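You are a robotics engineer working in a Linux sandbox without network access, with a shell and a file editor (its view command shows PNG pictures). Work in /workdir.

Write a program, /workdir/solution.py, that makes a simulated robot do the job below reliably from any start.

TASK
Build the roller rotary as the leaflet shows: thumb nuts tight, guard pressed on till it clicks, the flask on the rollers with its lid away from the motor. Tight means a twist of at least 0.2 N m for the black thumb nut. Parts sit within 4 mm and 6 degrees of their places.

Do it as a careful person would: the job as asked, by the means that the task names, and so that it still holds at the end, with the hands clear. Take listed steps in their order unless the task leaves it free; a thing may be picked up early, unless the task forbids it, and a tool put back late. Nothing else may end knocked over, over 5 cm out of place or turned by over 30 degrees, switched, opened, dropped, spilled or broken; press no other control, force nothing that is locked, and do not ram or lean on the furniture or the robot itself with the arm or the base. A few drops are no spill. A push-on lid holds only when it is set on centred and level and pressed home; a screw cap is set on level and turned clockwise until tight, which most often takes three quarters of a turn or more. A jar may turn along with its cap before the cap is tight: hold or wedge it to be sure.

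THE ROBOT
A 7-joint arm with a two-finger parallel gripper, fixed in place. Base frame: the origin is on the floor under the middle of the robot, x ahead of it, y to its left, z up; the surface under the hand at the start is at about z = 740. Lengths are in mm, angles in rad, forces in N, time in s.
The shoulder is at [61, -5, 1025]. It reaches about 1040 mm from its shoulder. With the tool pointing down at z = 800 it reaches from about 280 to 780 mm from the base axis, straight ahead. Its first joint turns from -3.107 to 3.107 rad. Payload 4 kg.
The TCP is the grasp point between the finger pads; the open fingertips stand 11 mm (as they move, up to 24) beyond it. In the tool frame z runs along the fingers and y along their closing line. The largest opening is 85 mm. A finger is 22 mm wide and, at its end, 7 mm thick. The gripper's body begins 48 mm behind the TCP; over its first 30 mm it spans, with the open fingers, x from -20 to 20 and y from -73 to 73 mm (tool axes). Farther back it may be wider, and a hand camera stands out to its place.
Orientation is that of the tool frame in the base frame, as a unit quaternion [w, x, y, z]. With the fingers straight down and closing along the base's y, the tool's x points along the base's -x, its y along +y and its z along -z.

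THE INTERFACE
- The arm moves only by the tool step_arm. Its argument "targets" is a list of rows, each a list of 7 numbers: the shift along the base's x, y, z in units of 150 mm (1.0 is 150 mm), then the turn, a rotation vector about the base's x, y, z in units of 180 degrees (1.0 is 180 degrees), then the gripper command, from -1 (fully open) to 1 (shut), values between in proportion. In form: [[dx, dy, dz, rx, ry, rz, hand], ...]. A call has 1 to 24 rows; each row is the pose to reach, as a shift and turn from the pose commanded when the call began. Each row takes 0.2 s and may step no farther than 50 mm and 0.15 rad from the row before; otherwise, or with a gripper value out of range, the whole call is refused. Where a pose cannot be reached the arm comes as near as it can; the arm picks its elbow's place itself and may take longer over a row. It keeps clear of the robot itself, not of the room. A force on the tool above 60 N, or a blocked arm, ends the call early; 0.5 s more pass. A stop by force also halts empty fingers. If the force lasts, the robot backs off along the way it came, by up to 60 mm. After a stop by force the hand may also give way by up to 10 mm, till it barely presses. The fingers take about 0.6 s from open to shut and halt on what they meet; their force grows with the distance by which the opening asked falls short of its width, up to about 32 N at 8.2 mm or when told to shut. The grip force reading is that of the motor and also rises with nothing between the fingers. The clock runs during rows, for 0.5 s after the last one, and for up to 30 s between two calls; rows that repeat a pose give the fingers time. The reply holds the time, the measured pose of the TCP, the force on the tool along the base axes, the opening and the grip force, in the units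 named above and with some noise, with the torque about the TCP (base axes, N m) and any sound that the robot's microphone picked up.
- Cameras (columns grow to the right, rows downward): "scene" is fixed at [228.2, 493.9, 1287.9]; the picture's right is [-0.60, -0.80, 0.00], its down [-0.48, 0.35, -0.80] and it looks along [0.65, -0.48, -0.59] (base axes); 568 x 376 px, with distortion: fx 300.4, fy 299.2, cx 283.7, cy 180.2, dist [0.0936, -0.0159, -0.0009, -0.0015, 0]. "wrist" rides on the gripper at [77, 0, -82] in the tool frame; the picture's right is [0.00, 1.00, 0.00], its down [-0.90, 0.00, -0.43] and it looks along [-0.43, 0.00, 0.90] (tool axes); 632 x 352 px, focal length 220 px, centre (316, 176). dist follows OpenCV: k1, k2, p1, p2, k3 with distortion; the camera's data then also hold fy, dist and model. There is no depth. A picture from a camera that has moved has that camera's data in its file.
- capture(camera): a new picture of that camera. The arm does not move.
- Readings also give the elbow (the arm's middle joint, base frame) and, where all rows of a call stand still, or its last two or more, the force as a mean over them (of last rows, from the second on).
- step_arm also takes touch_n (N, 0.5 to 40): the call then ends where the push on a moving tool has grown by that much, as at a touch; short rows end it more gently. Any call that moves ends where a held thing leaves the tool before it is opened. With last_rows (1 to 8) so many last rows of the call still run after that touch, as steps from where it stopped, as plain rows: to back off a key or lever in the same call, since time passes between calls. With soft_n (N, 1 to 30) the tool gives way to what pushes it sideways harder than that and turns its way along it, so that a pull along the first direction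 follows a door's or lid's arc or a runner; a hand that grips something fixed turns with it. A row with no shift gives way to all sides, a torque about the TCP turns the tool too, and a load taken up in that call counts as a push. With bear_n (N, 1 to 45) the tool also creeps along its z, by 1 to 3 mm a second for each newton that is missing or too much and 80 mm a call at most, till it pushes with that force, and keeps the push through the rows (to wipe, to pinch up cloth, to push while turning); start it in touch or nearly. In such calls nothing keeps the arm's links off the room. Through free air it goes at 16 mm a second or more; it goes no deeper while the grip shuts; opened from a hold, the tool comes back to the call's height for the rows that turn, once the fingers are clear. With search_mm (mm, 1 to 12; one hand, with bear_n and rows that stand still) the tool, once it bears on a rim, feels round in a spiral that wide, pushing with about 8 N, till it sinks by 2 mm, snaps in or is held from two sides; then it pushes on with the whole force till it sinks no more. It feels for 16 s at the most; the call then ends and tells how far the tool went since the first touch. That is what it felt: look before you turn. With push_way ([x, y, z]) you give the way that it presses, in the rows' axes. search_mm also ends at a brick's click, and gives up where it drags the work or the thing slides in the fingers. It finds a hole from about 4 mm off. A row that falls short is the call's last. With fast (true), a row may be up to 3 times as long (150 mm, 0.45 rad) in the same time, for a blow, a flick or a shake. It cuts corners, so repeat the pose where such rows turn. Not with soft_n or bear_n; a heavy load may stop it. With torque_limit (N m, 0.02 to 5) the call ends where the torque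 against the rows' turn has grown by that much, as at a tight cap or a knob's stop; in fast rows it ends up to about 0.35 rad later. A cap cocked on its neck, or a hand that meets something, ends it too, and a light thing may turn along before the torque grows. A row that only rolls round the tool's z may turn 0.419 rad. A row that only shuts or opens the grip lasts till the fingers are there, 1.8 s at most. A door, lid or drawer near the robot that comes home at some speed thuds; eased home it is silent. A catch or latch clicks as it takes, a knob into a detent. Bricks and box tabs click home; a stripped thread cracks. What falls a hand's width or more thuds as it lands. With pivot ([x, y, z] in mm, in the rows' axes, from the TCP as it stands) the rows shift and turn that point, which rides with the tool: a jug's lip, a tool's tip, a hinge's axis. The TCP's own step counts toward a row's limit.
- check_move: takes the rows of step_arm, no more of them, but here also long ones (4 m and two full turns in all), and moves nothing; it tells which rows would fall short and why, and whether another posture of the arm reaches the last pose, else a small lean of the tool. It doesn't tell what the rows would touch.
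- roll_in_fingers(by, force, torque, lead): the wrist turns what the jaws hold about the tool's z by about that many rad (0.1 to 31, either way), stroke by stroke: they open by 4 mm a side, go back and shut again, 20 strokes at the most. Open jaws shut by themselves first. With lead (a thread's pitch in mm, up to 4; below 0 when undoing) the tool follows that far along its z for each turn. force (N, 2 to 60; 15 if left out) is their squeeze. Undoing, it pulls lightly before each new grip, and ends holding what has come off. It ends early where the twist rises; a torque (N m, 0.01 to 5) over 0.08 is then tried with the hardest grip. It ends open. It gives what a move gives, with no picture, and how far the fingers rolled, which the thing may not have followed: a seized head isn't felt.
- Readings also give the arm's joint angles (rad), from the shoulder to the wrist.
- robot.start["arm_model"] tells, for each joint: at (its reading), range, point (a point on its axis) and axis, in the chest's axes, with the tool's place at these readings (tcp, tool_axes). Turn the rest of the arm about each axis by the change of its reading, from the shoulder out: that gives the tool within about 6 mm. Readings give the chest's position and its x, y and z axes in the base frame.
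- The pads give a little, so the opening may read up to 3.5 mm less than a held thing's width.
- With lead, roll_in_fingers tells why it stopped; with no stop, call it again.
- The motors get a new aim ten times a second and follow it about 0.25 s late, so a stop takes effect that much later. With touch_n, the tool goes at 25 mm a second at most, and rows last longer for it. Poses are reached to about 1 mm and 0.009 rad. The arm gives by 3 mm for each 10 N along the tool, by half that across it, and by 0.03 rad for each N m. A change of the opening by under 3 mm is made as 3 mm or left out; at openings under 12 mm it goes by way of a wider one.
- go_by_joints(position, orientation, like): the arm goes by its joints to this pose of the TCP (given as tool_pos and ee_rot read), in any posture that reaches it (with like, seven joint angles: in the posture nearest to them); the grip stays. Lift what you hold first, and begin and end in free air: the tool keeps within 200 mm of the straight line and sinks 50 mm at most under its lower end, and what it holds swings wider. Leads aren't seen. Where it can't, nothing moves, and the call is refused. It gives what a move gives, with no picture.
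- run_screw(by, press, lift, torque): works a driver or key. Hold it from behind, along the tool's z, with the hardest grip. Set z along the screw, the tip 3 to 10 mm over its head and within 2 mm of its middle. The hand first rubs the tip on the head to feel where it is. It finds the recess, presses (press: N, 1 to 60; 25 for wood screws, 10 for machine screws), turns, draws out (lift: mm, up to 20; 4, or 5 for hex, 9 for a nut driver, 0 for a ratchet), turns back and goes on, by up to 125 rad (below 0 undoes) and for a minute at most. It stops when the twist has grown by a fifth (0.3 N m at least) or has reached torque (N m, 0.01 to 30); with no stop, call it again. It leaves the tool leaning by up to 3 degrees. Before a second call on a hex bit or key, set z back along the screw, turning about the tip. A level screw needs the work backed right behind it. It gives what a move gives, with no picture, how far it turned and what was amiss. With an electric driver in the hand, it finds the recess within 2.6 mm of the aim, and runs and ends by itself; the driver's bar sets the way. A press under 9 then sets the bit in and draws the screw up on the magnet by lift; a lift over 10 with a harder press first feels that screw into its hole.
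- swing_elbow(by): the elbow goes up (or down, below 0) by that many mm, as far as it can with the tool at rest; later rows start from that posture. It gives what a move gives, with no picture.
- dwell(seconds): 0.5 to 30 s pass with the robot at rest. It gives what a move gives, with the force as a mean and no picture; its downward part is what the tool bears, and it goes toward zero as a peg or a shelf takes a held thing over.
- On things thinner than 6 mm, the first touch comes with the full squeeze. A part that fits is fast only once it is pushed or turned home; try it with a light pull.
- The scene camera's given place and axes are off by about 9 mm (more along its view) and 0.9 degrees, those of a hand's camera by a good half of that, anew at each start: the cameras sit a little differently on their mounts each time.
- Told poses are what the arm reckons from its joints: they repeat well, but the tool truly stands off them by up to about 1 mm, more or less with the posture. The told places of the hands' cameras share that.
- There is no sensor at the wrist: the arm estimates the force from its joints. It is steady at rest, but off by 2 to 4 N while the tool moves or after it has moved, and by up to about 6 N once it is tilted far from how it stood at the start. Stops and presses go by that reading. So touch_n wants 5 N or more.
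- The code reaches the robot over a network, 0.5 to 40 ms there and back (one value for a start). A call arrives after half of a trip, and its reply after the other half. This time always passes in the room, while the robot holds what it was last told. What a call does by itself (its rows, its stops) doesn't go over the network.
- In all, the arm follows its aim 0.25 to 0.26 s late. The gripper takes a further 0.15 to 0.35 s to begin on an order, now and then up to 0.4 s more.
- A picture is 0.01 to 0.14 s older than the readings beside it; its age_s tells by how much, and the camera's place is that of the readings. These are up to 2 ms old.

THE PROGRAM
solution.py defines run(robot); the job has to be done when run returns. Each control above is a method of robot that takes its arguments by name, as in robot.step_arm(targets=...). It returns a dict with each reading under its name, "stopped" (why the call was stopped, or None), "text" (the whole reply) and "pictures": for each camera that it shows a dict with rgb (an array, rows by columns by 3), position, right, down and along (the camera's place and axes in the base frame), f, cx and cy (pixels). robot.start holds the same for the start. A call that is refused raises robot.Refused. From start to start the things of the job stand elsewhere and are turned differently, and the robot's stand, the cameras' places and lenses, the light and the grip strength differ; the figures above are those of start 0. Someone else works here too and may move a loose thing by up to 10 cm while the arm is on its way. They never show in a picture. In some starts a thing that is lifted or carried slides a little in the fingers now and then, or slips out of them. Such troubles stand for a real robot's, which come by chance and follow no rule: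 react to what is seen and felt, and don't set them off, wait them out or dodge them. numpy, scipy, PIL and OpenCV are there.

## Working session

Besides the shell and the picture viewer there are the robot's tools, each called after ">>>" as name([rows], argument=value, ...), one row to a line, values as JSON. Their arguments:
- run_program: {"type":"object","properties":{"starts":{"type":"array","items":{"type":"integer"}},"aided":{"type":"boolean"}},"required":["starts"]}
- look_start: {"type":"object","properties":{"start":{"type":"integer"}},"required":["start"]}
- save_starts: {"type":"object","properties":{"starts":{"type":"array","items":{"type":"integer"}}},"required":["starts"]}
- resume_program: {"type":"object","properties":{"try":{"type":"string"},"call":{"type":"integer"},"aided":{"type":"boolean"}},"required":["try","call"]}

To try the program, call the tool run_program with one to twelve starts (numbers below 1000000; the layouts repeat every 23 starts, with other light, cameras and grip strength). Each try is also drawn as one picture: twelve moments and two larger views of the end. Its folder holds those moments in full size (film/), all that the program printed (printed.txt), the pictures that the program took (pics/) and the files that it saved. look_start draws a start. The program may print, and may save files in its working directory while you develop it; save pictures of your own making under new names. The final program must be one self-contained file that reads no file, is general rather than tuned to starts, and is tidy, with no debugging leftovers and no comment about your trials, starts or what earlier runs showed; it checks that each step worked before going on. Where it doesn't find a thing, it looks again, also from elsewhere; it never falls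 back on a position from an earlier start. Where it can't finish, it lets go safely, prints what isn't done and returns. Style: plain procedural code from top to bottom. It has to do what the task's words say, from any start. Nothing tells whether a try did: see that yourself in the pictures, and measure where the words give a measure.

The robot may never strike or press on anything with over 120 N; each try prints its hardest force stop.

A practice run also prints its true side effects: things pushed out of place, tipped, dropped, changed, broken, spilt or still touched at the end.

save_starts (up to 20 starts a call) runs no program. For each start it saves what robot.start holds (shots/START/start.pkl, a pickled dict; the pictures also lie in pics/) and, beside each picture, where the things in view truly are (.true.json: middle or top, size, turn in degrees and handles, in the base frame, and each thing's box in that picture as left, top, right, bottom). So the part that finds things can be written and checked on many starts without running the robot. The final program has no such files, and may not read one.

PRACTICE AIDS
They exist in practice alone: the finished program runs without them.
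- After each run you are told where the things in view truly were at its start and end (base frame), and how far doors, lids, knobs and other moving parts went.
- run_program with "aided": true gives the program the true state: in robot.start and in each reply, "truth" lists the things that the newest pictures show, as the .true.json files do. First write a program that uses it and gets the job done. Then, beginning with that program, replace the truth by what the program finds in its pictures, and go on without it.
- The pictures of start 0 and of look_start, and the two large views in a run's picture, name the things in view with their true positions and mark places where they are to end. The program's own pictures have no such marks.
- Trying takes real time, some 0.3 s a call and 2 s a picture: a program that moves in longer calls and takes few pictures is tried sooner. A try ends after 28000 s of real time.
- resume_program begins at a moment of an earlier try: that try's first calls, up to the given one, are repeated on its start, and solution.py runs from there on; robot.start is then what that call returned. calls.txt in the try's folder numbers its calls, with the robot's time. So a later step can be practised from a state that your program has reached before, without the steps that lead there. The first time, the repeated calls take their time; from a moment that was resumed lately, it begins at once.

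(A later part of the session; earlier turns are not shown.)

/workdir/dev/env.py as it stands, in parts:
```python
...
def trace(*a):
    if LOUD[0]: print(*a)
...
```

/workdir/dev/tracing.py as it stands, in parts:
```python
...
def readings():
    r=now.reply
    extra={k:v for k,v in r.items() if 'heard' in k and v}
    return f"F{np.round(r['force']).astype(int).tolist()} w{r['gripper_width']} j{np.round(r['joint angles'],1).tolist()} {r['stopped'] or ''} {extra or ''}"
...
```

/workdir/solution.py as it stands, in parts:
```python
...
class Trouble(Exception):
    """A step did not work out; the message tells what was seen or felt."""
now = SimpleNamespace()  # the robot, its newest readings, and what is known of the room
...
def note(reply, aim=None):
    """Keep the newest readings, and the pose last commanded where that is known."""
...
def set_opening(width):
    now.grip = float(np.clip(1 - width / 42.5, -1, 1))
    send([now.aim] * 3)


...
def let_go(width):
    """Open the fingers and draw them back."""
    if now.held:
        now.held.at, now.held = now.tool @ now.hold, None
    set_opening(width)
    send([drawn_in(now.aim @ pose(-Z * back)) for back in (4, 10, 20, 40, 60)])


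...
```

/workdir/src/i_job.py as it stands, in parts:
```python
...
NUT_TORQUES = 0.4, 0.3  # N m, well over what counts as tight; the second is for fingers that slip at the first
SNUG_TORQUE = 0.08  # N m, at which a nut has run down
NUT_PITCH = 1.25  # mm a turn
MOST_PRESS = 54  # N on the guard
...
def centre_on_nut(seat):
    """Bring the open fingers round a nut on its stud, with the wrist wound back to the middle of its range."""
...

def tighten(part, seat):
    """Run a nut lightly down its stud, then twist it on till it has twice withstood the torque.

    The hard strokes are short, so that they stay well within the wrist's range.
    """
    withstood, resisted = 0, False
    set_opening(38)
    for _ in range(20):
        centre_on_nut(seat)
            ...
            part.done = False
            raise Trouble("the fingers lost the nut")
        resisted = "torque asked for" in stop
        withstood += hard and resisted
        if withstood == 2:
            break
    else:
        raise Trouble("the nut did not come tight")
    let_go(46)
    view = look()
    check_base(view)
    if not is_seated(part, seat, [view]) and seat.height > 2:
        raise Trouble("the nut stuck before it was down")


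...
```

```bash
cd /workdir && python - <<'E'
p='src/i_job.py'; s=open(p).read()
a=s.index('def tighten(part, seat):'); b=s.index('    let_go(46)')
s=s[:a]+'''def twist(part, seat, by, torque):
    """Turn a nut on by an angle at most. Tells whether it withstood the torque before that."""
    centre_on_nut(seat)
    note(now.robot.roll_in_fingers(by=by, force=20, torque=torque, lead=NUT_PITCH))
    seat.height -= now.reply["fingers rolled"] * NUT_PITCH / (2 * np.pi)
    trace("roll", seat.height, now.reply["strokes"], torque, now.reply["fingers rolled"], readings())
    stop = now.reply["stopped"] or ""
    if "nothing" in stop:
        part.done = False
        raise Trouble("the fingers lost the nut")
    return "torque asked for" in stop


def tighten(part, seat):
    """Run a nut lightly down its stud, then twist it on hard till it has twice withstood the torque."""
    withstood, resisted = 0, False
    set_opening(38)
    for _ in range(20):
        if resisted or seat.height <= 0:
            resisted = twist(part, seat, HARD_STROKE, NUT_TORQUES[int(seat.height < -1)])
            withstood += resisted
        else:
            resisted = twist(part, seat, 31, SNUG_TORQUE)
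        if withstood == 2:
            break
    else:
        raise Trouble("the nut did not come tight")
    twist(part, seat, HARD_STROKE, SLIP_TORQUE)  # a stop can ease the nut back, so the last stroke runs through
'''+s[b:]
s=s.replace('''NUT_PITCH = 1.25''','''SLIP_TORQUE = 1.0  # N m, more than the pads can give before they slide round a nut
HARD_STROKE = 1.5  # rad, well within the wrist's range
NUT_PITCH = 1.25''',1)
open(p,'w').write(s)
E
python build.py final && python dev/lint.py && cp solution.py dev/final_068.py && sed -n '/^def tighten/,/^def press_home/p' solution.py | tail -12
```

```text
1764 lines
unused globals ['run']
longest line 128 over 130: []
            break
    else:
        raise Trouble("the nut did not come tight")
    twist(part, seat, HARD_STROKE, SLIP_TORQUE)  # a stop can ease the nut back, so the last stroke runs through
    let_go(46)
    view = look()
    check_base(view)
    if not is_seated(part, seat, [view]) and seat.height > 2:
        raise Trouble("the nut stuck before it was down")


def press_home(part, seat):
```

>>> run_program(starts=[294,295,296,297,298,299,300,301,302,303,304,305])

```text
start 294: the program ran to its end; ended at 1432 s after 391 calls; force stops 0; side effects: none; picture: runs/068_start294/film.png
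truly, at the start (base frame, mm): rotary base middle [603.0, 45.0, 780.0], turned -95.0 degrees; drive motor middle [517.0, -184.0, 761.0], turned -97.0 degrees; bearing block middle [699.0, -141.0, 765.0], turned 165.0 degrees; keeper bar middle [623.0, -305.0, 745.0], turned 127.0 degrees; bearing block middle [699.0, -215.0, 765.0], turned -170.0 degrees; keeper bar middle [392.0, -123.0, 745.0], turned 116.0 degrees; blue roller middle [577.0, 394.0, 765.0], turned -94.0 degrees; blue roller middle [639.0, 389.0, 765.0], turned -94.0 degrees; steel flask middle [433.0, 300.0, 767.0], turned -52.0 degrees; black thumb nut middle [486.0, -50.0, 750.0], turned 40.0 degrees; black thumb nut middle [727.0, 48.0, 750.0], turned -100.0 degrees; black thumb nut middle [489.0, -102.0, 750.0], turned 10.0 degrees; black thumb nut middle [731.0, 131.0, 750.0], turned -43.0 degrees; wheel guard middle [419.0, -322.0, 751.0], turned -124.0 degrees; brown gift box lid flap middle [623.0, -520.0, 741.0], turned to 0.0 degrees (shut 90.0, open 0.0)
truly, at the end (base frame, mm): rotary base middle [603.0, 45.0, 780.0], turned -95.0 degrees; drive motor middle [611.0, 141.0, 773.0], turned -95.0 degrees; bearing block middle [607.0, 91.0, 777.0], turned 175.0 degrees; keeper bar middle [592.0, -71.0, 807.0], turned 174.0 degrees; bearing block middle [593.0, -72.0, 777.0], turned 175.0 degrees; keeper bar middle [607.0, 92.0, 807.0], turned 175.0 degrees; blue roller middle [622.0, 18.0, 793.0], turned -95.0 degrees; blue roller middle [580.0, 22.0, 793.0], turned -95.0 degrees; steel flask middle [601.0, 10.0, 826.0], turned -95.0 degrees; black thumb nut middle [650.0, 88.0, 822.0], turned 12.0 degrees; black thumb nut middle [550.0, -68.0, 822.0], turned -136.0 degrees; black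 thumb nut middle [564.0, 95.0, 822.0], turned -48.0 degrees; black thumb nut middle [635.0, -76.0, 822.0], turned -103.0 degrees; wheel guard middle [610.0, 118.0, 785.0], turned -95.0 degrees; rotary leaflet middle [871.0, 81.0, 873.0], turned -90.0 degrees; roller rest middle [644.0, 387.0, 749.0], turned -94.0 degrees
truly, parts that move: brown gift box lid flap turns from 90 (shut) to 0 (open) degrees: 0 at the start, 0 to 0 on the way, 0 at the end; brown gift box left lid wing turns from 90 (shut) to 0 (open) degrees: 0 at the start, 0 to 0 on the way, 0 at the end
The rotary is built.

start 295: the program ran to its end; ended at 1537 s after 395 calls; force stops 0; side effects: none; picture: runs/068_start295/film.png
truly, at the start (base frame, mm): rotary base middle [574.0, -22.0, 780.0], turned -84.0 degrees; drive motor middle [715.0, -110.0, 761.0], turned 102.0 degrees; bearing block middle [715.0, -433.0, 765.0], turned 60.0 degrees; keeper bar middle [538.0, -301.0, 745.0], turned 133.0 degrees; bearing block middle [400.0, -32.0, 765.0], turned 24.0 degrees; keeper bar middle [712.0, -274.0, 745.0], turned -79.0 degrees; blue roller middle [541.0, 252.0, 765.0], turned -90.0 degrees; blue roller middle [603.0, 252.0, 765.0], turned -90.0 degrees; steel flask middle [768.0, 300.0, 767.0], turned -17.0 degrees; black thumb nut middle [417.0, 224.0, 750.0], turned 6.0 degrees; black thumb nut middle [457.0, -113.0, 750.0], turned -107.0 degrees; black thumb nut middle [628.0, -227.0, 750.0], turned -152.0 degrees; black thumb nut middle [726.0, 19.0, 750.0], turned 24.0 degrees; wheel guard middle [541.0, -462.0, 751.0], turned -134.0 degrees; roller rest middle [608.0, 250.0, 749.0], turned -90.0 degrees
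truly, at the end (base frame, mm): rotary base middle [574.0, -22.0, 780.0], turned -84.0 degrees; drive motor middle [564.0, 75.0, 773.0], turned -84.0 degrees; bearing block middle [585.0, -137.0, 777.0], turned -174.0 degrees; keeper bar middle [585.0, -138.0, 807.0], turned -174.0 degrees; bearing block middle [569.0, 26.0, 777.0], turned 6.0 degrees; keeper bar middle [569.0, 25.0, 807.0], turned 6.0 degrees; blue roller middle [597.0, -44.0, 793.0], turned -84.0 degrees; blue roller middle [556.0, -49.0, 793.0], turned -84.0 degrees; steel flask middle [578.0, -58.0, 826.0], turned -84.0 degrees; black thumb nut middle [628.0, -134.0, 822.0], turned -51.0 degrees; black thumb nut middle [612.0, 29.0, 822.0], turned -110.0 degrees; black thumb nut middle [526.0, 21.0, 822.0], turned -141.0 degrees; black thumb nut middle [543.0, -142.0, 822.0], turned -11.0 degrees; wheel guard middle [566.0, 52.0, 785.0], turned -84.0 degrees; rotary leaflet middle [881.0, -33.0, 873.0], turned -91.0 degrees; roller rest middle [608.0, 250.0, 749.0], turned -90.0 degrees
truly, parts that move: brown gift box lid flap turns from 90 (shut) to 0 (open) degrees: 0 at the start, 0 to 0 on the way, 0 at the end; brown gift box left lid wing turns from 90 (shut) to 0 (open) degrees: 0 at the start, 0 to 0 on the way, 0 at the end
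The rotary is built.

start 296: the program ran to its end; ended at 1294 s after 354 calls; force stops 0; side effects: none; picture: runs/068_start296/film.png
truly, at the start (base frame, mm): rotary base middle [643.0, 139.0, 780.0], turned 86.0 degrees; drive motor middle [523.0, -332.0, 761.0], turned -52.0 degrees; bearing block middle [698.0, -159.0, 765.0], turned 5.0 degrees; keeper bar middle [644.0, -295.0, 745.0], turned 89.0 degrees; bearing block middle [564.0, -99.0, 765.0], turned 48.0 degrees; keeper bar middle [773.0, -4.0, 745.0], turned 105.0 degrees; blue roller middle [513.0, 336.0, 755.0], turned -94.0 degrees; blue roller middle [668.0, 437.0, 765.0], turned -69.0 degrees; steel flask middle [787.0, 567.0, 767.0], turned 101.0 degrees; black thumb nut middle [416.0, 156.0, 750.0], turned -150.0 degrees; black thumb nut middle [768.0, 184.0, 750.0], turned -14.0 degrees; black thumb nut middle [506.0, 172.0, 750.0], turned 118.0 degrees; black thumb nut middle [478.0, -5.0, 750.0], turned 45.0 degrees; wheel guard middle [381.0, -181.0, 751.0], turned -146.0 degrees
truly, at the end (base frame, mm): rotary base middle [643.0, 139.0, 780.0], turned 86.0 degrees; drive motor middle [636.0, 42.0, 773.0], turned 86.0 degrees; bearing block middle [652.0, 256.0, 777.0], turned -4.0 degrees; keeper bar middle [651.0, 255.0, 807.0], turned 176.0 degrees; bearing block middle [640.0, 91.0, 777.0], turned -4.0 degrees; keeper bar middle [639.0, 92.0, 807.0], turned 176.0 degrees; blue roller middle [666.0, 163.0, 793.0], turned 86.0 degrees; blue roller middle [624.0, 165.0, 793.0], turned 86.0 degrees; steel flask middle [646.0, 173.0, 826.0], turned 86.0 degrees; black thumb nut middle [609.0, 258.0, 822.0], turned 176.0 degrees; black thumb nut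 middle [683.0, 89.0, 822.0], turned -47.0 degrees; black thumb nut middle [597.0, 95.0, 822.0], turned 83.0 degrees; black thumb nut middle [694.0, 252.0, 822.0], turned 41.0 degrees; wheel guard middle [638.0, 65.0, 785.0], turned 86.0 degrees; roller rest middle [674.0, 437.0, 749.0], turned -69.0 degrees; rotary leaflet middle [928.0, 200.0, 873.0], turned -91.0 degrees
truly, parts that move: brown gift box left lid wing turns from 90 (shut) to 0 (open) degrees: 0 at the start, 0 to 0 on the way, 0 at the end; brown gift box lid flap turns from 90 (shut) to 0 (open) degrees: 0 at the start, 0 to 0 on the way, 0 at the end; brown gift box lid turns from 90 (shut) to 0 (open) degrees: 0 at the start, 0 to 0 on the way, 0 at the end
The rotary is built.

start 297: the program ran to its end; ended at 1365 s after 396 calls; force stops 0; side effects: none; picture: runs/068_start297/film.png
truly, at the start (base frame, mm): rotary base middle [676.0, 15.0, 780.0], turned -89.0 degrees; drive motor middle [490.0, -431.0, 761.0], turned -111.0 degrees; bearing block middle [510.0, -81.0, 765.0], turned -45.0 degrees; keeper bar middle [544.0, -226.0, 745.0], turned -44.0 degrees; bearing block middle [737.0, -206.0, 765.0], turned 149.0 degrees; keeper bar middle [702.0, -305.0, 745.0], turned -8.0 degrees; blue roller middle [565.0, 202.0, 755.0], turned 1.0 degrees; blue roller middle [785.0, 137.0, 755.0], turned 89.0 degrees; steel flask middle [620.0, 410.0, 767.0], turned -63.0 degrees; black thumb nut middle [535.0, 25.0, 750.0], turned 124.0 degrees; black thumb nut middle [460.0, 67.0, 750.0], turned 106.0 degrees; black thumb nut middle [526.0, -327.0, 750.0], turned 119.0 degrees; black thumb nut middle [765.0, -362.0, 750.0], turned 141.0 degrees; wheel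 guard middle [732.0, -444.0, 751.0], turned -91.0 degrees; roller rest middle [643.0, 317.0, 749.0], turned -74.0 degrees
truly, at the end (base frame, mm): rotary base middle [676.0, 15.0, 780.0], turned -89.0 degrees; drive motor middle [675.0, 113.0, 773.0], turned -89.0 degrees; bearing block middle [675.0, 62.0, 777.0], turned 1.0 degrees; keeper bar middle [675.0, 63.0, 807.0], turned 1.0 degrees; bearing block middle [678.0, -101.0, 777.0], turned -179.0 degrees; keeper bar middle [678.0, -102.0, 807.0], turned 0.0 degrees; blue roller middle [698.0, -9.0, 793.0], turned -89.0 degrees; blue roller middle [656.0, -9.0, 793.0], turned -89.0 degrees; steel flask middle [677.0, -20.0, 826.0], turned -89.0 degrees; black thumb nut middle [632.0, 61.0, 822.0], turned 103.0 degrees; black thumb nut middle [718.0, 63.0, 822.0], turned 65.0 degrees; black thumb nut middle [722.0, -101.0, 822.0], turned 108.0 degrees; black thumb nut middle [636.0, -102.0, 822.0], turned 130.0 degrees; wheel guard middle [675.0, 89.0, 785.0], turned -89.0 degrees; rotary leaflet middle [933.0, 26.0, 873.0], turned -91.0 degrees; roller rest middle [643.0, 317.0, 749.0], turned -74.0 degrees
truly, parts that move: brown gift box lid flap turns from 90 (shut) to 0 (open) degrees: 0 at the start, 0 to 0 on the way, 0 at the end; brown gift box lid turns from 90 (shut) to 0 (open) degrees: 0 at the start, 0 to 0 on the way, 0 at the end; brown gift box left lid wing turns from 90 (shut) to 0 (open) degrees: 0 at the start, 0 to 0 on the way, 0 at the end
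Trouble with a keeper bar on its studs: the bar is not where it was.
The rotary is built.

start 298: the program ran to its end; ended at 1333 s after 372 calls; force stops 0; side effects: none; picture: runs/068_start298/film.png
truly, at the start (base frame, mm): rotary base middle [630.0, 137.0, 780.0], turned 92.0 degrees; drive motor middle [555.0, -64.0, 761.0], turned 135.0 degrees; bearing block middle [411.0, 153.0, 765.0], turned 101.0 degrees; keeper bar middle [335.0, -189.0, 745.0], turned -115.0 degrees; bearing block middle [601.0, -140.0, 765.0], turned 10.0 degrees; keeper bar middle [711.0, -264.0, 745.0], turned -14.0 degrees; blue roller middle [414.0, 354.0, 755.0], turned -73.0 degrees; blue roller middle [672.0, 437.0, 765.0], turned -102.0 degrees; steel flask middle [799.0, 419.0, 769.0], turned -4.0 degrees; black thumb nut middle [481.0, 162.0, 750.0], turned -178.0 degrees; black thumb nut middle [527.0, 118.0, 750.0], turned -151.0 degrees; black thumb nut middle [655.0, -72.0, 750.0], turned -51.0 degrees; black thumb nut middle [453.0, -117.0, 750.0], turned -49.0 degrees; wheel guard middle [581.0, -266.0, 751.0], turned 93.0 degrees
truly, at the end (base frame, mm): rotary base middle [630.0, 137.0, 780.0], turned 92.0 degrees; drive motor middle [634.0, 41.0, 773.0], turned 92.0 degrees; bearing block middle [626.0, 254.0, 777.0], turned 2.0 degrees; keeper bar middle [625.0, 254.0, 807.0], turned 2.0 degrees; bearing block middle [633.0, 90.0, 777.0], turned 2.0 degrees; keeper bar middle [633.0, 90.0, 807.0], turned 2.0 degrees; blue roller middle [608.0, 163.0, 793.0], turned 92.0 degrees; blue roller middle [651.0, 163.0, 793.0], turned 92.0 degrees; steel flask middle [629.0, 171.0, 825.0], turned 92.0 degrees; black thumb nut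 middle [668.0, 256.0, 822.0], turned 154.0 degrees; black thumb nut middle [675.0, 92.0, 822.0], turned 166.0 degrees; black thumb nut middle [589.0, 88.0, 822.0], turned -80.0 degrees; black thumb nut middle [582.0, 252.0, 822.0], turned -35.0 degrees; wheel guard middle [633.0, 63.0, 785.0], turned 92.0 degrees; rotary leaflet middle [852.0, 97.0, 873.0], turned -87.0 degrees; roller rest middle [678.0, 435.0, 749.0], turned -102.0 degrees
truly, parts that move: brown gift box left lid wing turns from 90 (shut) to 0 (open) degrees: 0 at the start, 0 to 0 on the way, 0 at the end; brown gift box lid flap turns from 90 (shut) to 0 (open) degrees: 0 at the start, 0 to 0 on the way, 0 at the end; brown gift box lid turns from 90 (shut) to 0 (open) degrees: 0 at the start, 0 to 0 on the way, 0 at the end
Trouble with the guard clicked on: the arm was stopped on its way (stopped in row 23: the held thing left the tool; the commanded pose is now the measured one).
The rotary is built.

start 299: the program ran to its end; ended at 1322 s after 381 calls; force stops 0; side effects: none; picture: runs/068_start299/film.png
truly, at the start (base frame, mm): rotary base middle [619.0, 123.0, 780.0], turned -93.0 degrees; drive motor middle [613.0, -324.0, 761.0], turned -94.0 degrees; bearing block middle [436.0, 124.0, 765.0], turned -175.0 degrees; keeper bar middle [482.0, -165.0, 745.0], turned 124.0 degrees; bearing block middle [366.0, -236.0, 765.0], turned -155.0 degrees; keeper bar middle [735.0, -75.0, 745.0], turned -93.0 degrees; blue roller middle [629.0, 408.0, 765.0], turned -90.0 degrees; blue roller middle [691.0, 408.0, 765.0], turned -90.0 degrees; steel flask middle [875.0, 396.0, 767.0], turned -127.0 degrees; black thumb nut middle [723.0, 163.0,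 750.0], turned 65.0 degrees; black thumb nut middle [356.0, -55.0, 750.0], turned 136.0 degrees; black thumb nut middle [432.0, -9.0, 750.0], turned -34.0 degrees; black thumb nut middle [490.0, 193.0, 750.0], turned -140.0 degrees; wheel guard middle [642.0, -171.0, 751.0], turned 76.0 degrees; roller rest middle [697.0, 406.0, 749.0], turned -90.0 degrees
truly, at the end (base frame, mm): rotary base middle [620.0, 123.0, 780.0], turned -93.0 degrees; drive motor middle [626.0, 220.0, 773.0], turned -93.0 degrees; bearing block middle [623.0, 170.0, 777.0], turned 177.0 degrees; keeper bar middle [613.0, 5.0, 807.0], turned 177.0 degrees; bearing block middle [613.0, 6.0, 777.0], turned 177.0 degrees; keeper bar middle [622.0, 170.0, 807.0], turned -4.0 degrees; blue roller middle [598.0, 101.0, 793.0], turned -93.0 degrees; blue roller middle [639.0, 97.0, 793.0], turned -93.0 degrees; steel flask middle [618.0, 87.0, 826.0], turned -93.0 degrees; black thumb nut middle [570.0, 8.0, 822.0], turned 22.0 degrees; black thumb nut middle [656.0, 4.0, 822.0], turned 122.0 degrees; black thumb nut middle [579.0, 172.0, 822.0], turned -49.0 degrees; black thumb nut middle [665.0, 167.0, 822.0], turned 53.0 degrees; wheel guard middle [624.0, 197.0, 785.0], turned -93.0 degrees; rotary leaflet middle [866.0, 104.0, 873.0], turned -90.0 degrees; roller rest middle [697.0, 406.0, 749.0], turned -90.0 degrees
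truly, parts that move: brown gift box left lid wing turns from 90 (shut) to 0 (open) degrees: 0 at the start, 0 to 0 on the way, 0 at the end; brown gift box lid flap turns from 90 (shut) to 0 (open) degrees: 0 at the start, 0 to 0 on the way, 0 at the end; brown gift box lid turns from 90 (shut) to 0 (open) degrees: 0 at the start, 0 to 0 on the way, 0 at the end
Trouble with a keeper bar on its studs: the arm was stopped on its way (stopped in row 4: the held thing left the tool; the commanded pose is now the measured one).
Trouble with the guard clicked on: the arm was stopped on its way (stopped in row 12: the held thing left the tool; the commanded pose is now the measured one).
The rotary is built.

start 300: the program ran to its end; ended at 1409 s after 370 calls; force stops 0; side effects: none; picture: runs/068_start300/film.png
truly, at the start (base frame, mm): rotary base middle [618.0, 106.0, 780.0], turned -77.0 degrees; drive motor middle [352.0, 1.0, 761.0], turned 167.0 degrees; bearing block middle [624.0, -228.0, 765.0], turned 57.0 degrees; keeper bar middle [510.0, -127.0, 745.0], turned -155.0 degrees; bearing block middle [369.0, -189.0, 765.0], turned 99.0 degrees; keeper bar middle [454.0, 18.0, 745.0], turned -34.0 degrees; blue roller middle [529.0, 453.0, 765.0], turned -93.0 degrees; blue roller middle [591.0, 450.0, 765.0], turned -93.0 degrees; steel flask middle [773.0, 436.0, 767.0], turned 21.0 degrees; black thumb nut middle [449.0, 380.0, 750.0], turned 20.0 degrees; black thumb nut middle [385.0, 96.0, 750.0], turned -24.0 degrees; black thumb nut middle [472.0, 159.0, 750.0], turned -102.0 degrees; black thumb nut middle [464.0, 226.0, 750.0], turned -6.0 degrees; wheel guard middle [471.0, -319.0, 751.0], turned 178.0 degrees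; roller rest middle [596.0, 448.0, 749.0], turned -93.0 degrees
truly, at the end (base frame, mm): rotary base middle [618.0, 106.0, 780.0], turned -77.0 degrees; drive motor middle [596.0, 200.0, 773.0], turned -77.0 degrees; bearing block middle [608.0, 151.0, 777.0], turned 13.0 degrees; keeper bar middle [644.0, -8.0, 807.0], turned -167.0 degrees; bearing block middle [644.0, -8.0, 777.0], turned -167.0 degrees; keeper bar middle [607.0, 151.0, 807.0], turned 13.0 degrees; blue roller middle [645.0, 85.0, 793.0], turned -77.0 degrees; blue roller middle [604.0, 75.0, 793.0], turned -77.0 degrees; steel flask middle [626.0, 72.0, 826.0], turned -77.0 degrees; black thumb nut middle [686.0, 1.0, 822.0], turned -50.0 degrees; black thumb nut middle [602.0, -18.0, 822.0], turned -63.0 degrees; black thumb nut middle [566.0, 142.0, 822.0], turned -118.0 degrees; black thumb nut middle [650.0, 161.0, 822.0], turned -48.0 degrees; wheel guard middle [602.0, 178.0, 785.0], turned -77.0 degrees; rotary leaflet middle [856.0, 79.0, 873.0], turned -84.0 degrees; roller rest middle [596.0, 448.0, 749.0], turned -93.0 degrees
truly, parts that move: brown gift box left lid wing turns from 90 (shut) to 0 (open) degrees: 0 at the start, 0 to 0 on the way, 0 at the end; brown gift box lid flap turns from 90 (shut) to 0 (open) degrees: 0 at the start, 0 to 0 on the way, 0 at the end
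The rotary is built.

start 301: the program ran to its end; ended at 1320 s after 366 calls; force stops 0; side effects: none; picture: runs/068_start301/film.png
truly, at the start (base frame, mm): rotary base middle [658.0, -40.0, 780.0], turned -90.0 degrees; drive motor middle [682.0, -228.0, 761.0], turned 168.0 degrees; bearing block middle [448.0, -58.0, 765.0], turned -158.0 degrees; keeper bar middle [730.0, -314.0, 745.0], turned 175.0 degrees; bearing block middle [587.0, -477.0, 765.0], turned 17.0 degrees; keeper bar middle [611.0, -411.0, 745.0], turned -179.0 degrees; blue roller middle [570.0, 278.0, 755.0], turned -73.0 degrees; blue roller middle [761.0, 275.0, 765.0], turned -86.0 degrees; steel flask middle [463.0, 50.0, 767.0], turned 82.0 degrees; black thumb nut middle [781.0, -5.0, 750.0], turned -143.0 degrees; black thumb nut middle [449.0, -139.0, 750.0], turned 66.0 degrees; black thumb nut middle [574.0, 135.0, 750.0], turned -23.0 degrees; black thumb nut middle [595.0, -299.0, 750.0], turned -74.0 degrees; wheel guard middle [478.0, -236.0, 751.0], turned 89.0 degrees
truly, at the end (base frame, mm): rotary base middle [658.0, -40.0, 780.0], turned -90.0 degrees; drive motor middle [658.0, 57.0, 773.0], turned -90.0 degrees; bearing block middle [659.0, 7.0, 777.0], turned 180.0 degrees; keeper bar middle [657.0, 7.0, 807.0], turned 180.0 degrees; bearing block middle [658.0, -157.0, 777.0], turned 0.0 degrees; keeper bar middle [657.0, -157.0, 807.0], turned 179.0 degrees; blue roller middle [679.0, -66.0, 793.0], turned -90.0 degrees; blue roller middle [638.0, -66.0, 793.0], turned -90.0 degrees; steel flask middle [658.0, -75.0, 826.0], turned -90.0 degrees; black thumb nut middle [615.0, -157.0, 822.0], turned -178.0 degrees; black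 thumb nut middle [701.0, -157.0, 822.0], turned 41.0 degrees; black thumb nut middle [701.0, 7.0, 822.0], turned -62.0 degrees; black thumb nut middle [615.0, 7.0, 822.0], turned -65.0 degrees; wheel guard middle [658.0, 34.0, 785.0], turned -90.0 degrees; rotary leaflet middle [929.0, -77.0, 873.0], turned -90.0 degrees; roller rest middle [766.0, 274.0, 749.0], turned -86.0 degrees
truly, parts that move: brown gift box lid flap turns from 90 (shut) to 0 (open) degrees: 0 at the start, 0 to 0 on the way, 0 at the end; brown gift box left lid wing turns from 90 (shut) to 0 (open) degrees: 0 at the start, 0 to 0 on the way, 0 at the end
The rotary is built.

start 302: the program ran to its end; ended at 1370 s after 416 calls; force stops 0; side effects: none; picture: runs/068_start302/film.png
truly, at the start (base frame, mm): rotary base middle [625.0, 46.0, 780.0], turned -92.0 degrees; drive motor middle [419.0, 0.0, 761.0], turned 5.0 degrees; bearing block middle [515.0, 103.0, 765.0], turned -101.0 degrees; keeper bar middle [523.0, -108.0, 745.0], turned -100.0 degrees; bearing block middle [665.0, -336.0, 765.0], turned 72.0 degrees; keeper bar middle [667.0, -213.0, 745.0], turned 152.0 degrees; blue roller middle [526.0, 423.0, 765.0], turned -108.0 degrees; blue roller middle [585.0, 404.0, 765.0], turned -108.0 degrees; steel flask middle [706.0, 351.0, 767.0], turned 70.0 degrees; black thumb nut middle [727.0, 99.0, 750.0], turned -14.0 degrees; black thumb nut middle [512.0, -3.0, 750.0], turned -41.0 degrees; black thumb nut middle [498.0, 228.0, 750.0], turned -117.0 degrees; black thumb nut middle [446.0, -140.0, 750.0], turned -153.0 degrees; wheel guard middle [419.0, -319.0, 751.0], turned 160.0 degrees; brown gift box lid flap middle [623.0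, -520.0, 741.0], turned to 0.0 degrees (shut 90.0, open 0.0)
truly, at the end (base frame, mm): rotary base middle [625.0, 46.0, 780.0], turned -92.0 degrees; drive motor middle [629.0, 143.0, 773.0], turned -92.0 degrees; bearing block middle [627.0, 93.0, 777.0], turned 178.0 degrees; keeper bar middle [626.0, 93.0, 807.0], turned -2.0 degrees; bearing block middle [621.0, -70.0, 777.0], turned 178.0 degrees; keeper bar middle [621.0, -71.0, 807.0], turned 178.0 degrees; blue roller middle [646.0, 21.0, 793.0], turned -92.0 degrees; blue roller middle [604.0, 22.0, 793.0], turned -92.0 degrees; steel flask middle [625.0, 10.0, 826.0], turned -92.0 degrees; black thumb nut middle [670.0, 91.0, 822.0], turned -39.0 degrees; black thumb nut middle [584.0, 94.0, 822.0], turned -50.0 degrees; black thumb nut middle [578.0, -70.0, 822.0], turned -159.0 degrees; black thumb nut middle [664.0, -73.0, 822.0], turned -164.0 degrees; wheel guard middle [628.0, 120.0, 785.0], turned -92.0 degrees; rotary leaflet middle [881.0, 75.0, 873.0], turned -91.0 degrees; roller rest middle [590.0, 401.0, 749.0], turned -108.0 degrees
truly, parts that move: brown gift box lid flap turns from 90 (shut) to 0 (open) degrees: 0 at the start, 0 to 0 on the way, 0 at the end; brown gift box left lid wing turns from 90 (shut) to 0 (open) degrees: 0 at the start, 0 to 0 on the way, 0 at the end
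Trouble with the motor in its pocket: the motor is not where it was.
Trouble with a keeper bar on its studs: the bar did not come up (stopped in row 6: the held thing left the tool; the commanded pose is now the measured one).
Trouble with a keeper bar on its studs: no grasp was found for the bar where it lay.
Trouble with a keeper bar on its studs: no grasp was found for the bar where it lay.
The rotary is built.

start 303: the program ran to its end; ended at 1420 s after 394 calls; force stops 0; side effects: none; picture: runs/068_start303/film.png
truly, at the start (base frame, mm): rotary base middle [707.0, 165.0, 780.0], turned -104.0 degrees; drive motor middle [537.0, -256.0, 761.0], turned -110.0 degrees; bearing block middle [405.0, -142.0, 765.0], turned 142.0 degrees; keeper bar middle [604.0, -102.0, 745.0], turned -70.0 degrees; bearing block middle [514.0, 94.0, 765.0], turned -59.0 degrees; keeper bar middle [695.0, -224.0, 745.0], turned -91.0 degrees; blue roller middle [640.0, 505.0, 765.0], turned -99.0 degrees; blue roller middle [383.0, 294.0, 755.0], turned -89.0 degrees; steel flask middle [863.0, 476.0, 767.0], turned 151.0 degrees; black thumb nut middle [578.0, 243.0, 750.0], turned 101.0 degrees; black thumb nut middle [478.0, 301.0, 750.0], turned -74.0 degrees; black thumb nut middle [733.0, 353.0, 750.0], turned -118.0 degrees; black thumb nut middle [781.0, -34.0, 750.0], turned 47.0 degrees; wheel guard middle [388.0, 88.0, 751.0], turned 91.0 degrees; rotary leaflet middle [922.0, 139.0, 873.0], turned -93.0 degrees
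truly, at the end (base frame, mm): rotary base middle [708.0, 164.0, 780.0], turned -104.0 degrees; drive motor middle [731.0, 258.0, 773.0], turned -104.0 degrees; bearing block middle [680.0, 51.0, 777.0], turned 166.0 degrees; keeper bar middle [719.0, 210.0, 807.0], turned -14.0 degrees; bearing block middle [719.0, 211.0, 777.0], turned -14.0 degrees; keeper bar middle [679.0, 51.0, 807.0], turned -14.0 degrees; blue roller middle [722.0, 136.0, 793.0], turned -104.0 degrees; blue roller middle [682.0, 145.0, 793.0], turned -104.0 degrees; steel flask middle [699.0, 130.0, 826.0], turned -104.0 degrees; black thumb nut middle [761.0, 199.0, 822.0], turned 50.0 degrees; black thumb nut middle [721.0, 40.0, 822.0], turned 91.0 degrees; black thumb nut middle [638.0, 61.0, 822.0], turned 174.0 degrees; black thumb nut middle [677.0, 220.0, 822.0], turned 86.0 degrees; wheel guard middle [726.0, 236.0, 785.0], turned -104.0 degrees; rotary leaflet middle [922.0, 139.0, 873.0], turned -93.0 degrees; roller rest middle [706.0, 493.0, 749.0], turned -99.0 degrees
truly, parts that move: brown gift box lid flap turns from 90 (shut) to 0 (open) degrees: 0 at the start, 0 to 0 on the way, 0 at the end; brown gift box left lid wing turns from 90 (shut) to 0 (open) degrees: 0 at the start, 0 to 0 on the way, 0 at the end; brown gift box left back ear turns from 90 (shut) to 0 (open) degrees: 0 at the start, 0 to 0 on the way, 0 at the end
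Trouble with a thumb nut tight: the nut is not where it was.
The rotary is built.

start 304: the program ran to its end; ended at 1262 s after 355 calls; force stops 0; side effects: none; picture: runs/068_start304/film.png
truly, at the start (base frame, mm): rotary base middle [608.0, 10.0, 780.0], turned -90.0 degrees; drive motor middle [375.0, -26.0, 761.0], turned -156.0 degrees; bearing block middle [717.0, -127.0, 765.0], turned 84.0 degrees; keeper bar middle [641.0, -265.0, 745.0], turned -153.0 degrees; bearing block middle [548.0, -237.0, 765.0], turned 93.0 degrees; keeper bar middle [672.0, -365.0, 745.0], turned 33.0 degrees; blue roller middle [603.0, 340.0, 765.0], turned -97.0 degrees; blue roller middle [665.0, 332.0, 765.0], turned -97.0 degrees; steel flask middle [408.0, 90.0, 767.0], turned -66.0 degrees; black thumb nut middle [498.0, 17.0, 750.0], turned -130.0 degrees; black thumb nut middle [709.0, -41.0, 750.0], turned -105.0 degrees; black thumb nut middle [395.0, -330.0, 750.0], turned 111.0 degrees; black thumb nut middle [554.0, -349.0, 750.0], turned 63.0 degrees; wheel guard middle [357.0, -176.0, 751.0], turned 128.0 degrees; roller rest middle [670.0, 330.0, 749.0], turned -97.0 degrees
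truly, at the end (base frame, mm): rotary base middle [608.0, 10.0, 780.0], turned -90.0 degrees; drive motor middle [608.0, 108.0, 773.0], turned -90.0 degrees; bearing block middle [608.0, 57.0, 777.0], turned 180.0 degrees; keeper bar middle [607.0, 57.0, 807.0], turned 180.0 degrees; bearing block middle [608.0, -107.0, 777.0], turned 180.0 degrees; keeper bar middle [608.0, -106.0, 807.0], turned 0.0 degrees; blue roller middle [630.0, -15.0, 793.0], turned -90.0 degrees; blue roller middle [588.0, -14.0, 793.0], turned -90.0 degrees; steel flask middle [609.0, -25.0, 826.0], turned -90.0 degrees; black thumb nut middle [651.0, 57.0, 822.0], turned -156.0 degrees; black thumb nut middle [565.0, 57.0, 822.0], turned -128.0 degrees; black thumb nut middle [651.0, -107.0, 822.0], turned 124.0 degrees; black thumb nut middle [565.0, -107.0, 822.0], turned 55.0 degrees; wheel guard middle [608.0, 84.0, 785.0], turned -90.0 degrees; rotary leaflet middle [872.0, -24.0, 873.0], turned -91.0 degrees; roller rest middle [671.0, 330.0, 749.0], turned -97.0 degrees
truly, parts that move: brown gift box lid flap turns from 90 (shut) to 0 (open) degrees: 0 at the start, 0 to 0 on the way, 0 at the end; brown gift box left lid wing turns from 90 (shut) to 0 (open) degrees: 0 at the start, 0 to 0 on the way, 0 at the end
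The rotary is built.

start 305: the program ran to its end; ended at 1875 s after 626 calls; force stops 0; side effects: none; picture: runs/068_start305/film.png
truly, at the start (base frame, mm): rotary base middle [641.0, -55.0, 780.0], turned 73.0 degrees; drive motor middle [424.0, -200.0, 761.0], turned 77.0 degrees; bearing block middle [456.0, -32.0, 765.0], turned -169.0 degrees; keeper bar middle [647.0, -308.0, 745.0], turned -69.0 degrees; bearing block middle [674.0, -491.0, 765.0], turned -174.0 degrees; keeper bar middle [732.0, -392.0, 745.0], turned 56.0 degrees; blue roller middle [623.0, 151.0, 755.0], turned 176.0 degrees; blue roller middle [478.0, 308.0, 755.0], turned 88.0 degrees; steel flask middle [788.0, 176.0, 767.0], turned 12.0 degrees; black thumb nut middle [365.0, -7.0, 750.0], turned 111.0 degrees; black thumb nut middle [385.0, 61.0, 750.0], turned -148.0 degrees; black thumb nut middle [336.0, -367.0, 750.0], turned -82.0 degrees; black thumb nut middle [527.0, -266.0, 750.0], turned 179.0 degrees; wheel guard middle [542.0, -434.0, 751.0], turned -5.0 degrees
truly, at the end (base frame, mm): rotary base middle [641.0, -56.0, 780.0], turned 73.0 degrees; drive motor middle [613.0, -148.0, 773.0], turned 73.0 degrees; bearing block middle [628.0, -100.0, 777.0], turned 162.0 degrees; keeper bar middle [627.0, -100.0, 807.0], turned -18.0 degrees; bearing block middle [676.0, 56.0, 777.0], turned 163.0 degrees; keeper bar middle [676.0, 56.0, 807.0], turned -17.0 degrees; blue roller middle [669.0, -37.0, 793.0], turned 73.0 degrees; blue roller middle [629.0, -26.0, 793.0], turned 73.0 degrees; steel flask middle [652.0, -22.0, 826.0], turned 73.0 degrees; black thumb nut middle [717.0, 43.0, 822.0], turned 77.0 degrees; black thumb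 nut middle [668.0, -113.0, 822.0], turned 153.0 degrees; black thumb nut middle [635.0, 69.0, 822.0], turned -154.0 degrees; black thumb nut middle [586.0, -88.0, 822.0], turned 178.0 degrees; wheel guard middle [619.0, -126.0, 785.0], turned 73.0 degrees; rotary leaflet middle [862.0, -66.0, 873.0], turned -92.0 degrees; roller rest middle [725.0, 273.0, 749.0], turned -77.0 degrees
truly, parts that move: brown gift box lid flap turns from 90 (shut) to 0 (open) degrees: 0 at the start, 0 to 0 on the way, 0 at the end; brown gift box left lid wing turns from 90 (shut) to 0 (open) degrees: 0 at the start, 0 to 0 on the way, 0 at the end; brown gift box lid turns from 90 (shut) to 0 (open) degrees: 0 at the start, 0 to 0 on the way, 0 at the end
Trouble with a keeper bar on its studs: the arm was stopped on its way (stopped in row 9: the held thing left the tool; the commanded pose is now the measured one).
Trouble with a keeper bar on its studs: no grasp was found for the bar where it lay.
Trouble with a keeper bar on its studs: no grasp was found for the bar where it lay.
Trouble with a thumb nut tight: the arm was stopped on its way (stopped in row 6: the held thing left the tool; the commanded pose is now the measured one).
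Trouble with the guard clicked on: the arm was stopped on its way (stopped in row 24: the held thing left the tool; the commanded pose is now the measured one).
Trouble with the guard clicked on: the arm was stopped on its way (stopped in row 5: the held thing left the tool; the commanded pose is now the measured one).
Trouble with the guard clicked on: the guard was not laid down (stopped in row 3: the held thing left the tool; the commanded pose is now the measured one).
Trouble with the guard clicked on: the arm was stopped on its way (stopped in row 1: the held thing left the tool; the commanded pose is now the measured one).
Trouble with the guard clicked on: the arm was stopped on its way (stopped in row 19: the held thing left the tool; the commanded pose is now the measured one).
Trouble with the guard clicked on: the arm was stopped on its way (stopped in row 6: the held thing left the tool; the commanded pose is now the measured one).
The rotary is built.
```

```bash
cd /workdir && cmp solution.py runs/068_start305/solution.py && echo same; cmp solution.py dev/final_068.py && echo same2; wc -l solution.py; cat dev/chk.py; ls runs | tail -15
```

```text
same
same2
1763 solution.py
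import numpy as np
# base, motor, 2 blocks, 2 bars, 2 rollers, flask, 4 nuts, guard: x y [yaw], from the run's reply
D={282:"641 -56 73;613 -148 73;628 -100 163;677 56 163;627 -101 -17;676 56 -17;669 -38 73;629 -26 73;652 -24 73;717 43;668 -113;635 69;586 -88;619 -126 73",
283:"661 130 -88;657 227 -88;659 177 2;666 13 2;659 177 2;665 13 -178;641 106 -88;683 105 -88;663 93 -88;702 178;622 11;708 14;616 175;658 204 -88",
284:"695 19 -95;704 115 -95;700 66 175;685 -97 175;685 -97 175;699 65 -5;714 -9 -95;673 -5 -95;693 -18 -95;742 62;642 -94;728 -101;657 69;702 93 -95",
285:"564 47 -89;563 144 -89;564 94 -179;567 -70 1;563 94 0;566 -70 1;586 21 -89;545 21 -89;565 10 -89;523 -71;521 93;609 -69;607 95;563 121 -89",
286:"711 12 77;690 -83 78;737 126 168;701 -34 -12;701 -35 -12;736 126 168;697 41 77;737 31 78;719 45 78;779 116;695 135;743 -44;659 -25;695 -61 78",
287:"615 -56 -85;606 42 -85;626 -172 5;611 -8 -175;625 -172 5;611 -8 5;639 -79 -85;597 -82 -85;619 -91 -85;568 -13;654 -5;583 -176;668 -168;608 18 -85",
288:"654 74 -88;652 171 -88;653 121 -179;658 -43 1;652 121 -178;657 -43 -178;676 50 -88;635 49 -88;655 39 -88;696 122;610 120;614 -44;700 -42;652 148 -88",
289:"606 127 -105;632 220 -105;576 15 -16;619 172 -16;618 173 -16;575 14 164;620 96 -106;579 108 -106;597 93 -106;534 26;617 3;577 184;660 161;626 198 -105",
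290:"708 111 -91;710 207 -91;709 158 179;705 -5 -1;708 158 179;705 -7 -1;729 84 -91;687 87 -91;707 74 -91;748 -7;662 -5;752 157;666 159;710 185 -91",
291:"708 160 -90;708 257 -90;708 207 0;707 43 0;707 43 180;707 207 0;687 136 -90;728 135 -90;707 124 -90;665 43;751 43;751 207;665 207;708 234 -90",
292:"608 110 -90;609 207 -90;608 -6 180;609 157 0;607 157 180;607 -7 180;630 85 -90;588 86 -90;609 74 -90;565 -7;651 -7;651 157;565 157;608 184 -90",
293:"648 140 93;654 43 93;651 93 -177;642 256 -177;650 92 3;641 257 3;626 164 93;668 166 93;647 173 94;599 254;608 90;694 95;685 259;652 66 93"}
K=['motor']+['block']*2+['bar']*2+['roller']*2+['flask']+['nut']*4+['guard']
S=dict(motor=[(-97.4,0)],block=[(-47.4,0),(116.8,0)],bar=[(-47.4,0),(116.8,0)],roller=[(26,21),(26,-21)],flask=[(34.8,0)],nut=[(x,y) for x in(-47.4,116.8) for y in(43,-43)],guard=[(-74.4,0)])
for s,t in D.items():
    b,*P=[list(map(float,p.split())) for p in t.split(';')]; a=np.radians(b[2]); R=np.array([[np.cos(a),np.sin(a)],[-np.sin(a),np.cos(a)]])
    e=[np.linalg.norm(np.array(S[k])-R@(np.array(p[:2])-b[:2]),axis=1).min() for k,p in zip(K,P)]
    y=[abs((p[2]-b[2])%180-90) if k in('bar','block') else abs((p[2]-b[2]+180)%360-180) for k,p in zip(K,P) if k!='nut']
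    print(s,'worst',round(max(e),1),'mm',K[int(np.argmax(e))],max(y),'deg')
065_start293
066_start287
067_start282
068_start294
068_start295
068_start296
068_start297
068_start298
068_start299
068_start300
068_start301
068_start302
068_start303
068_start304
068_start305
```

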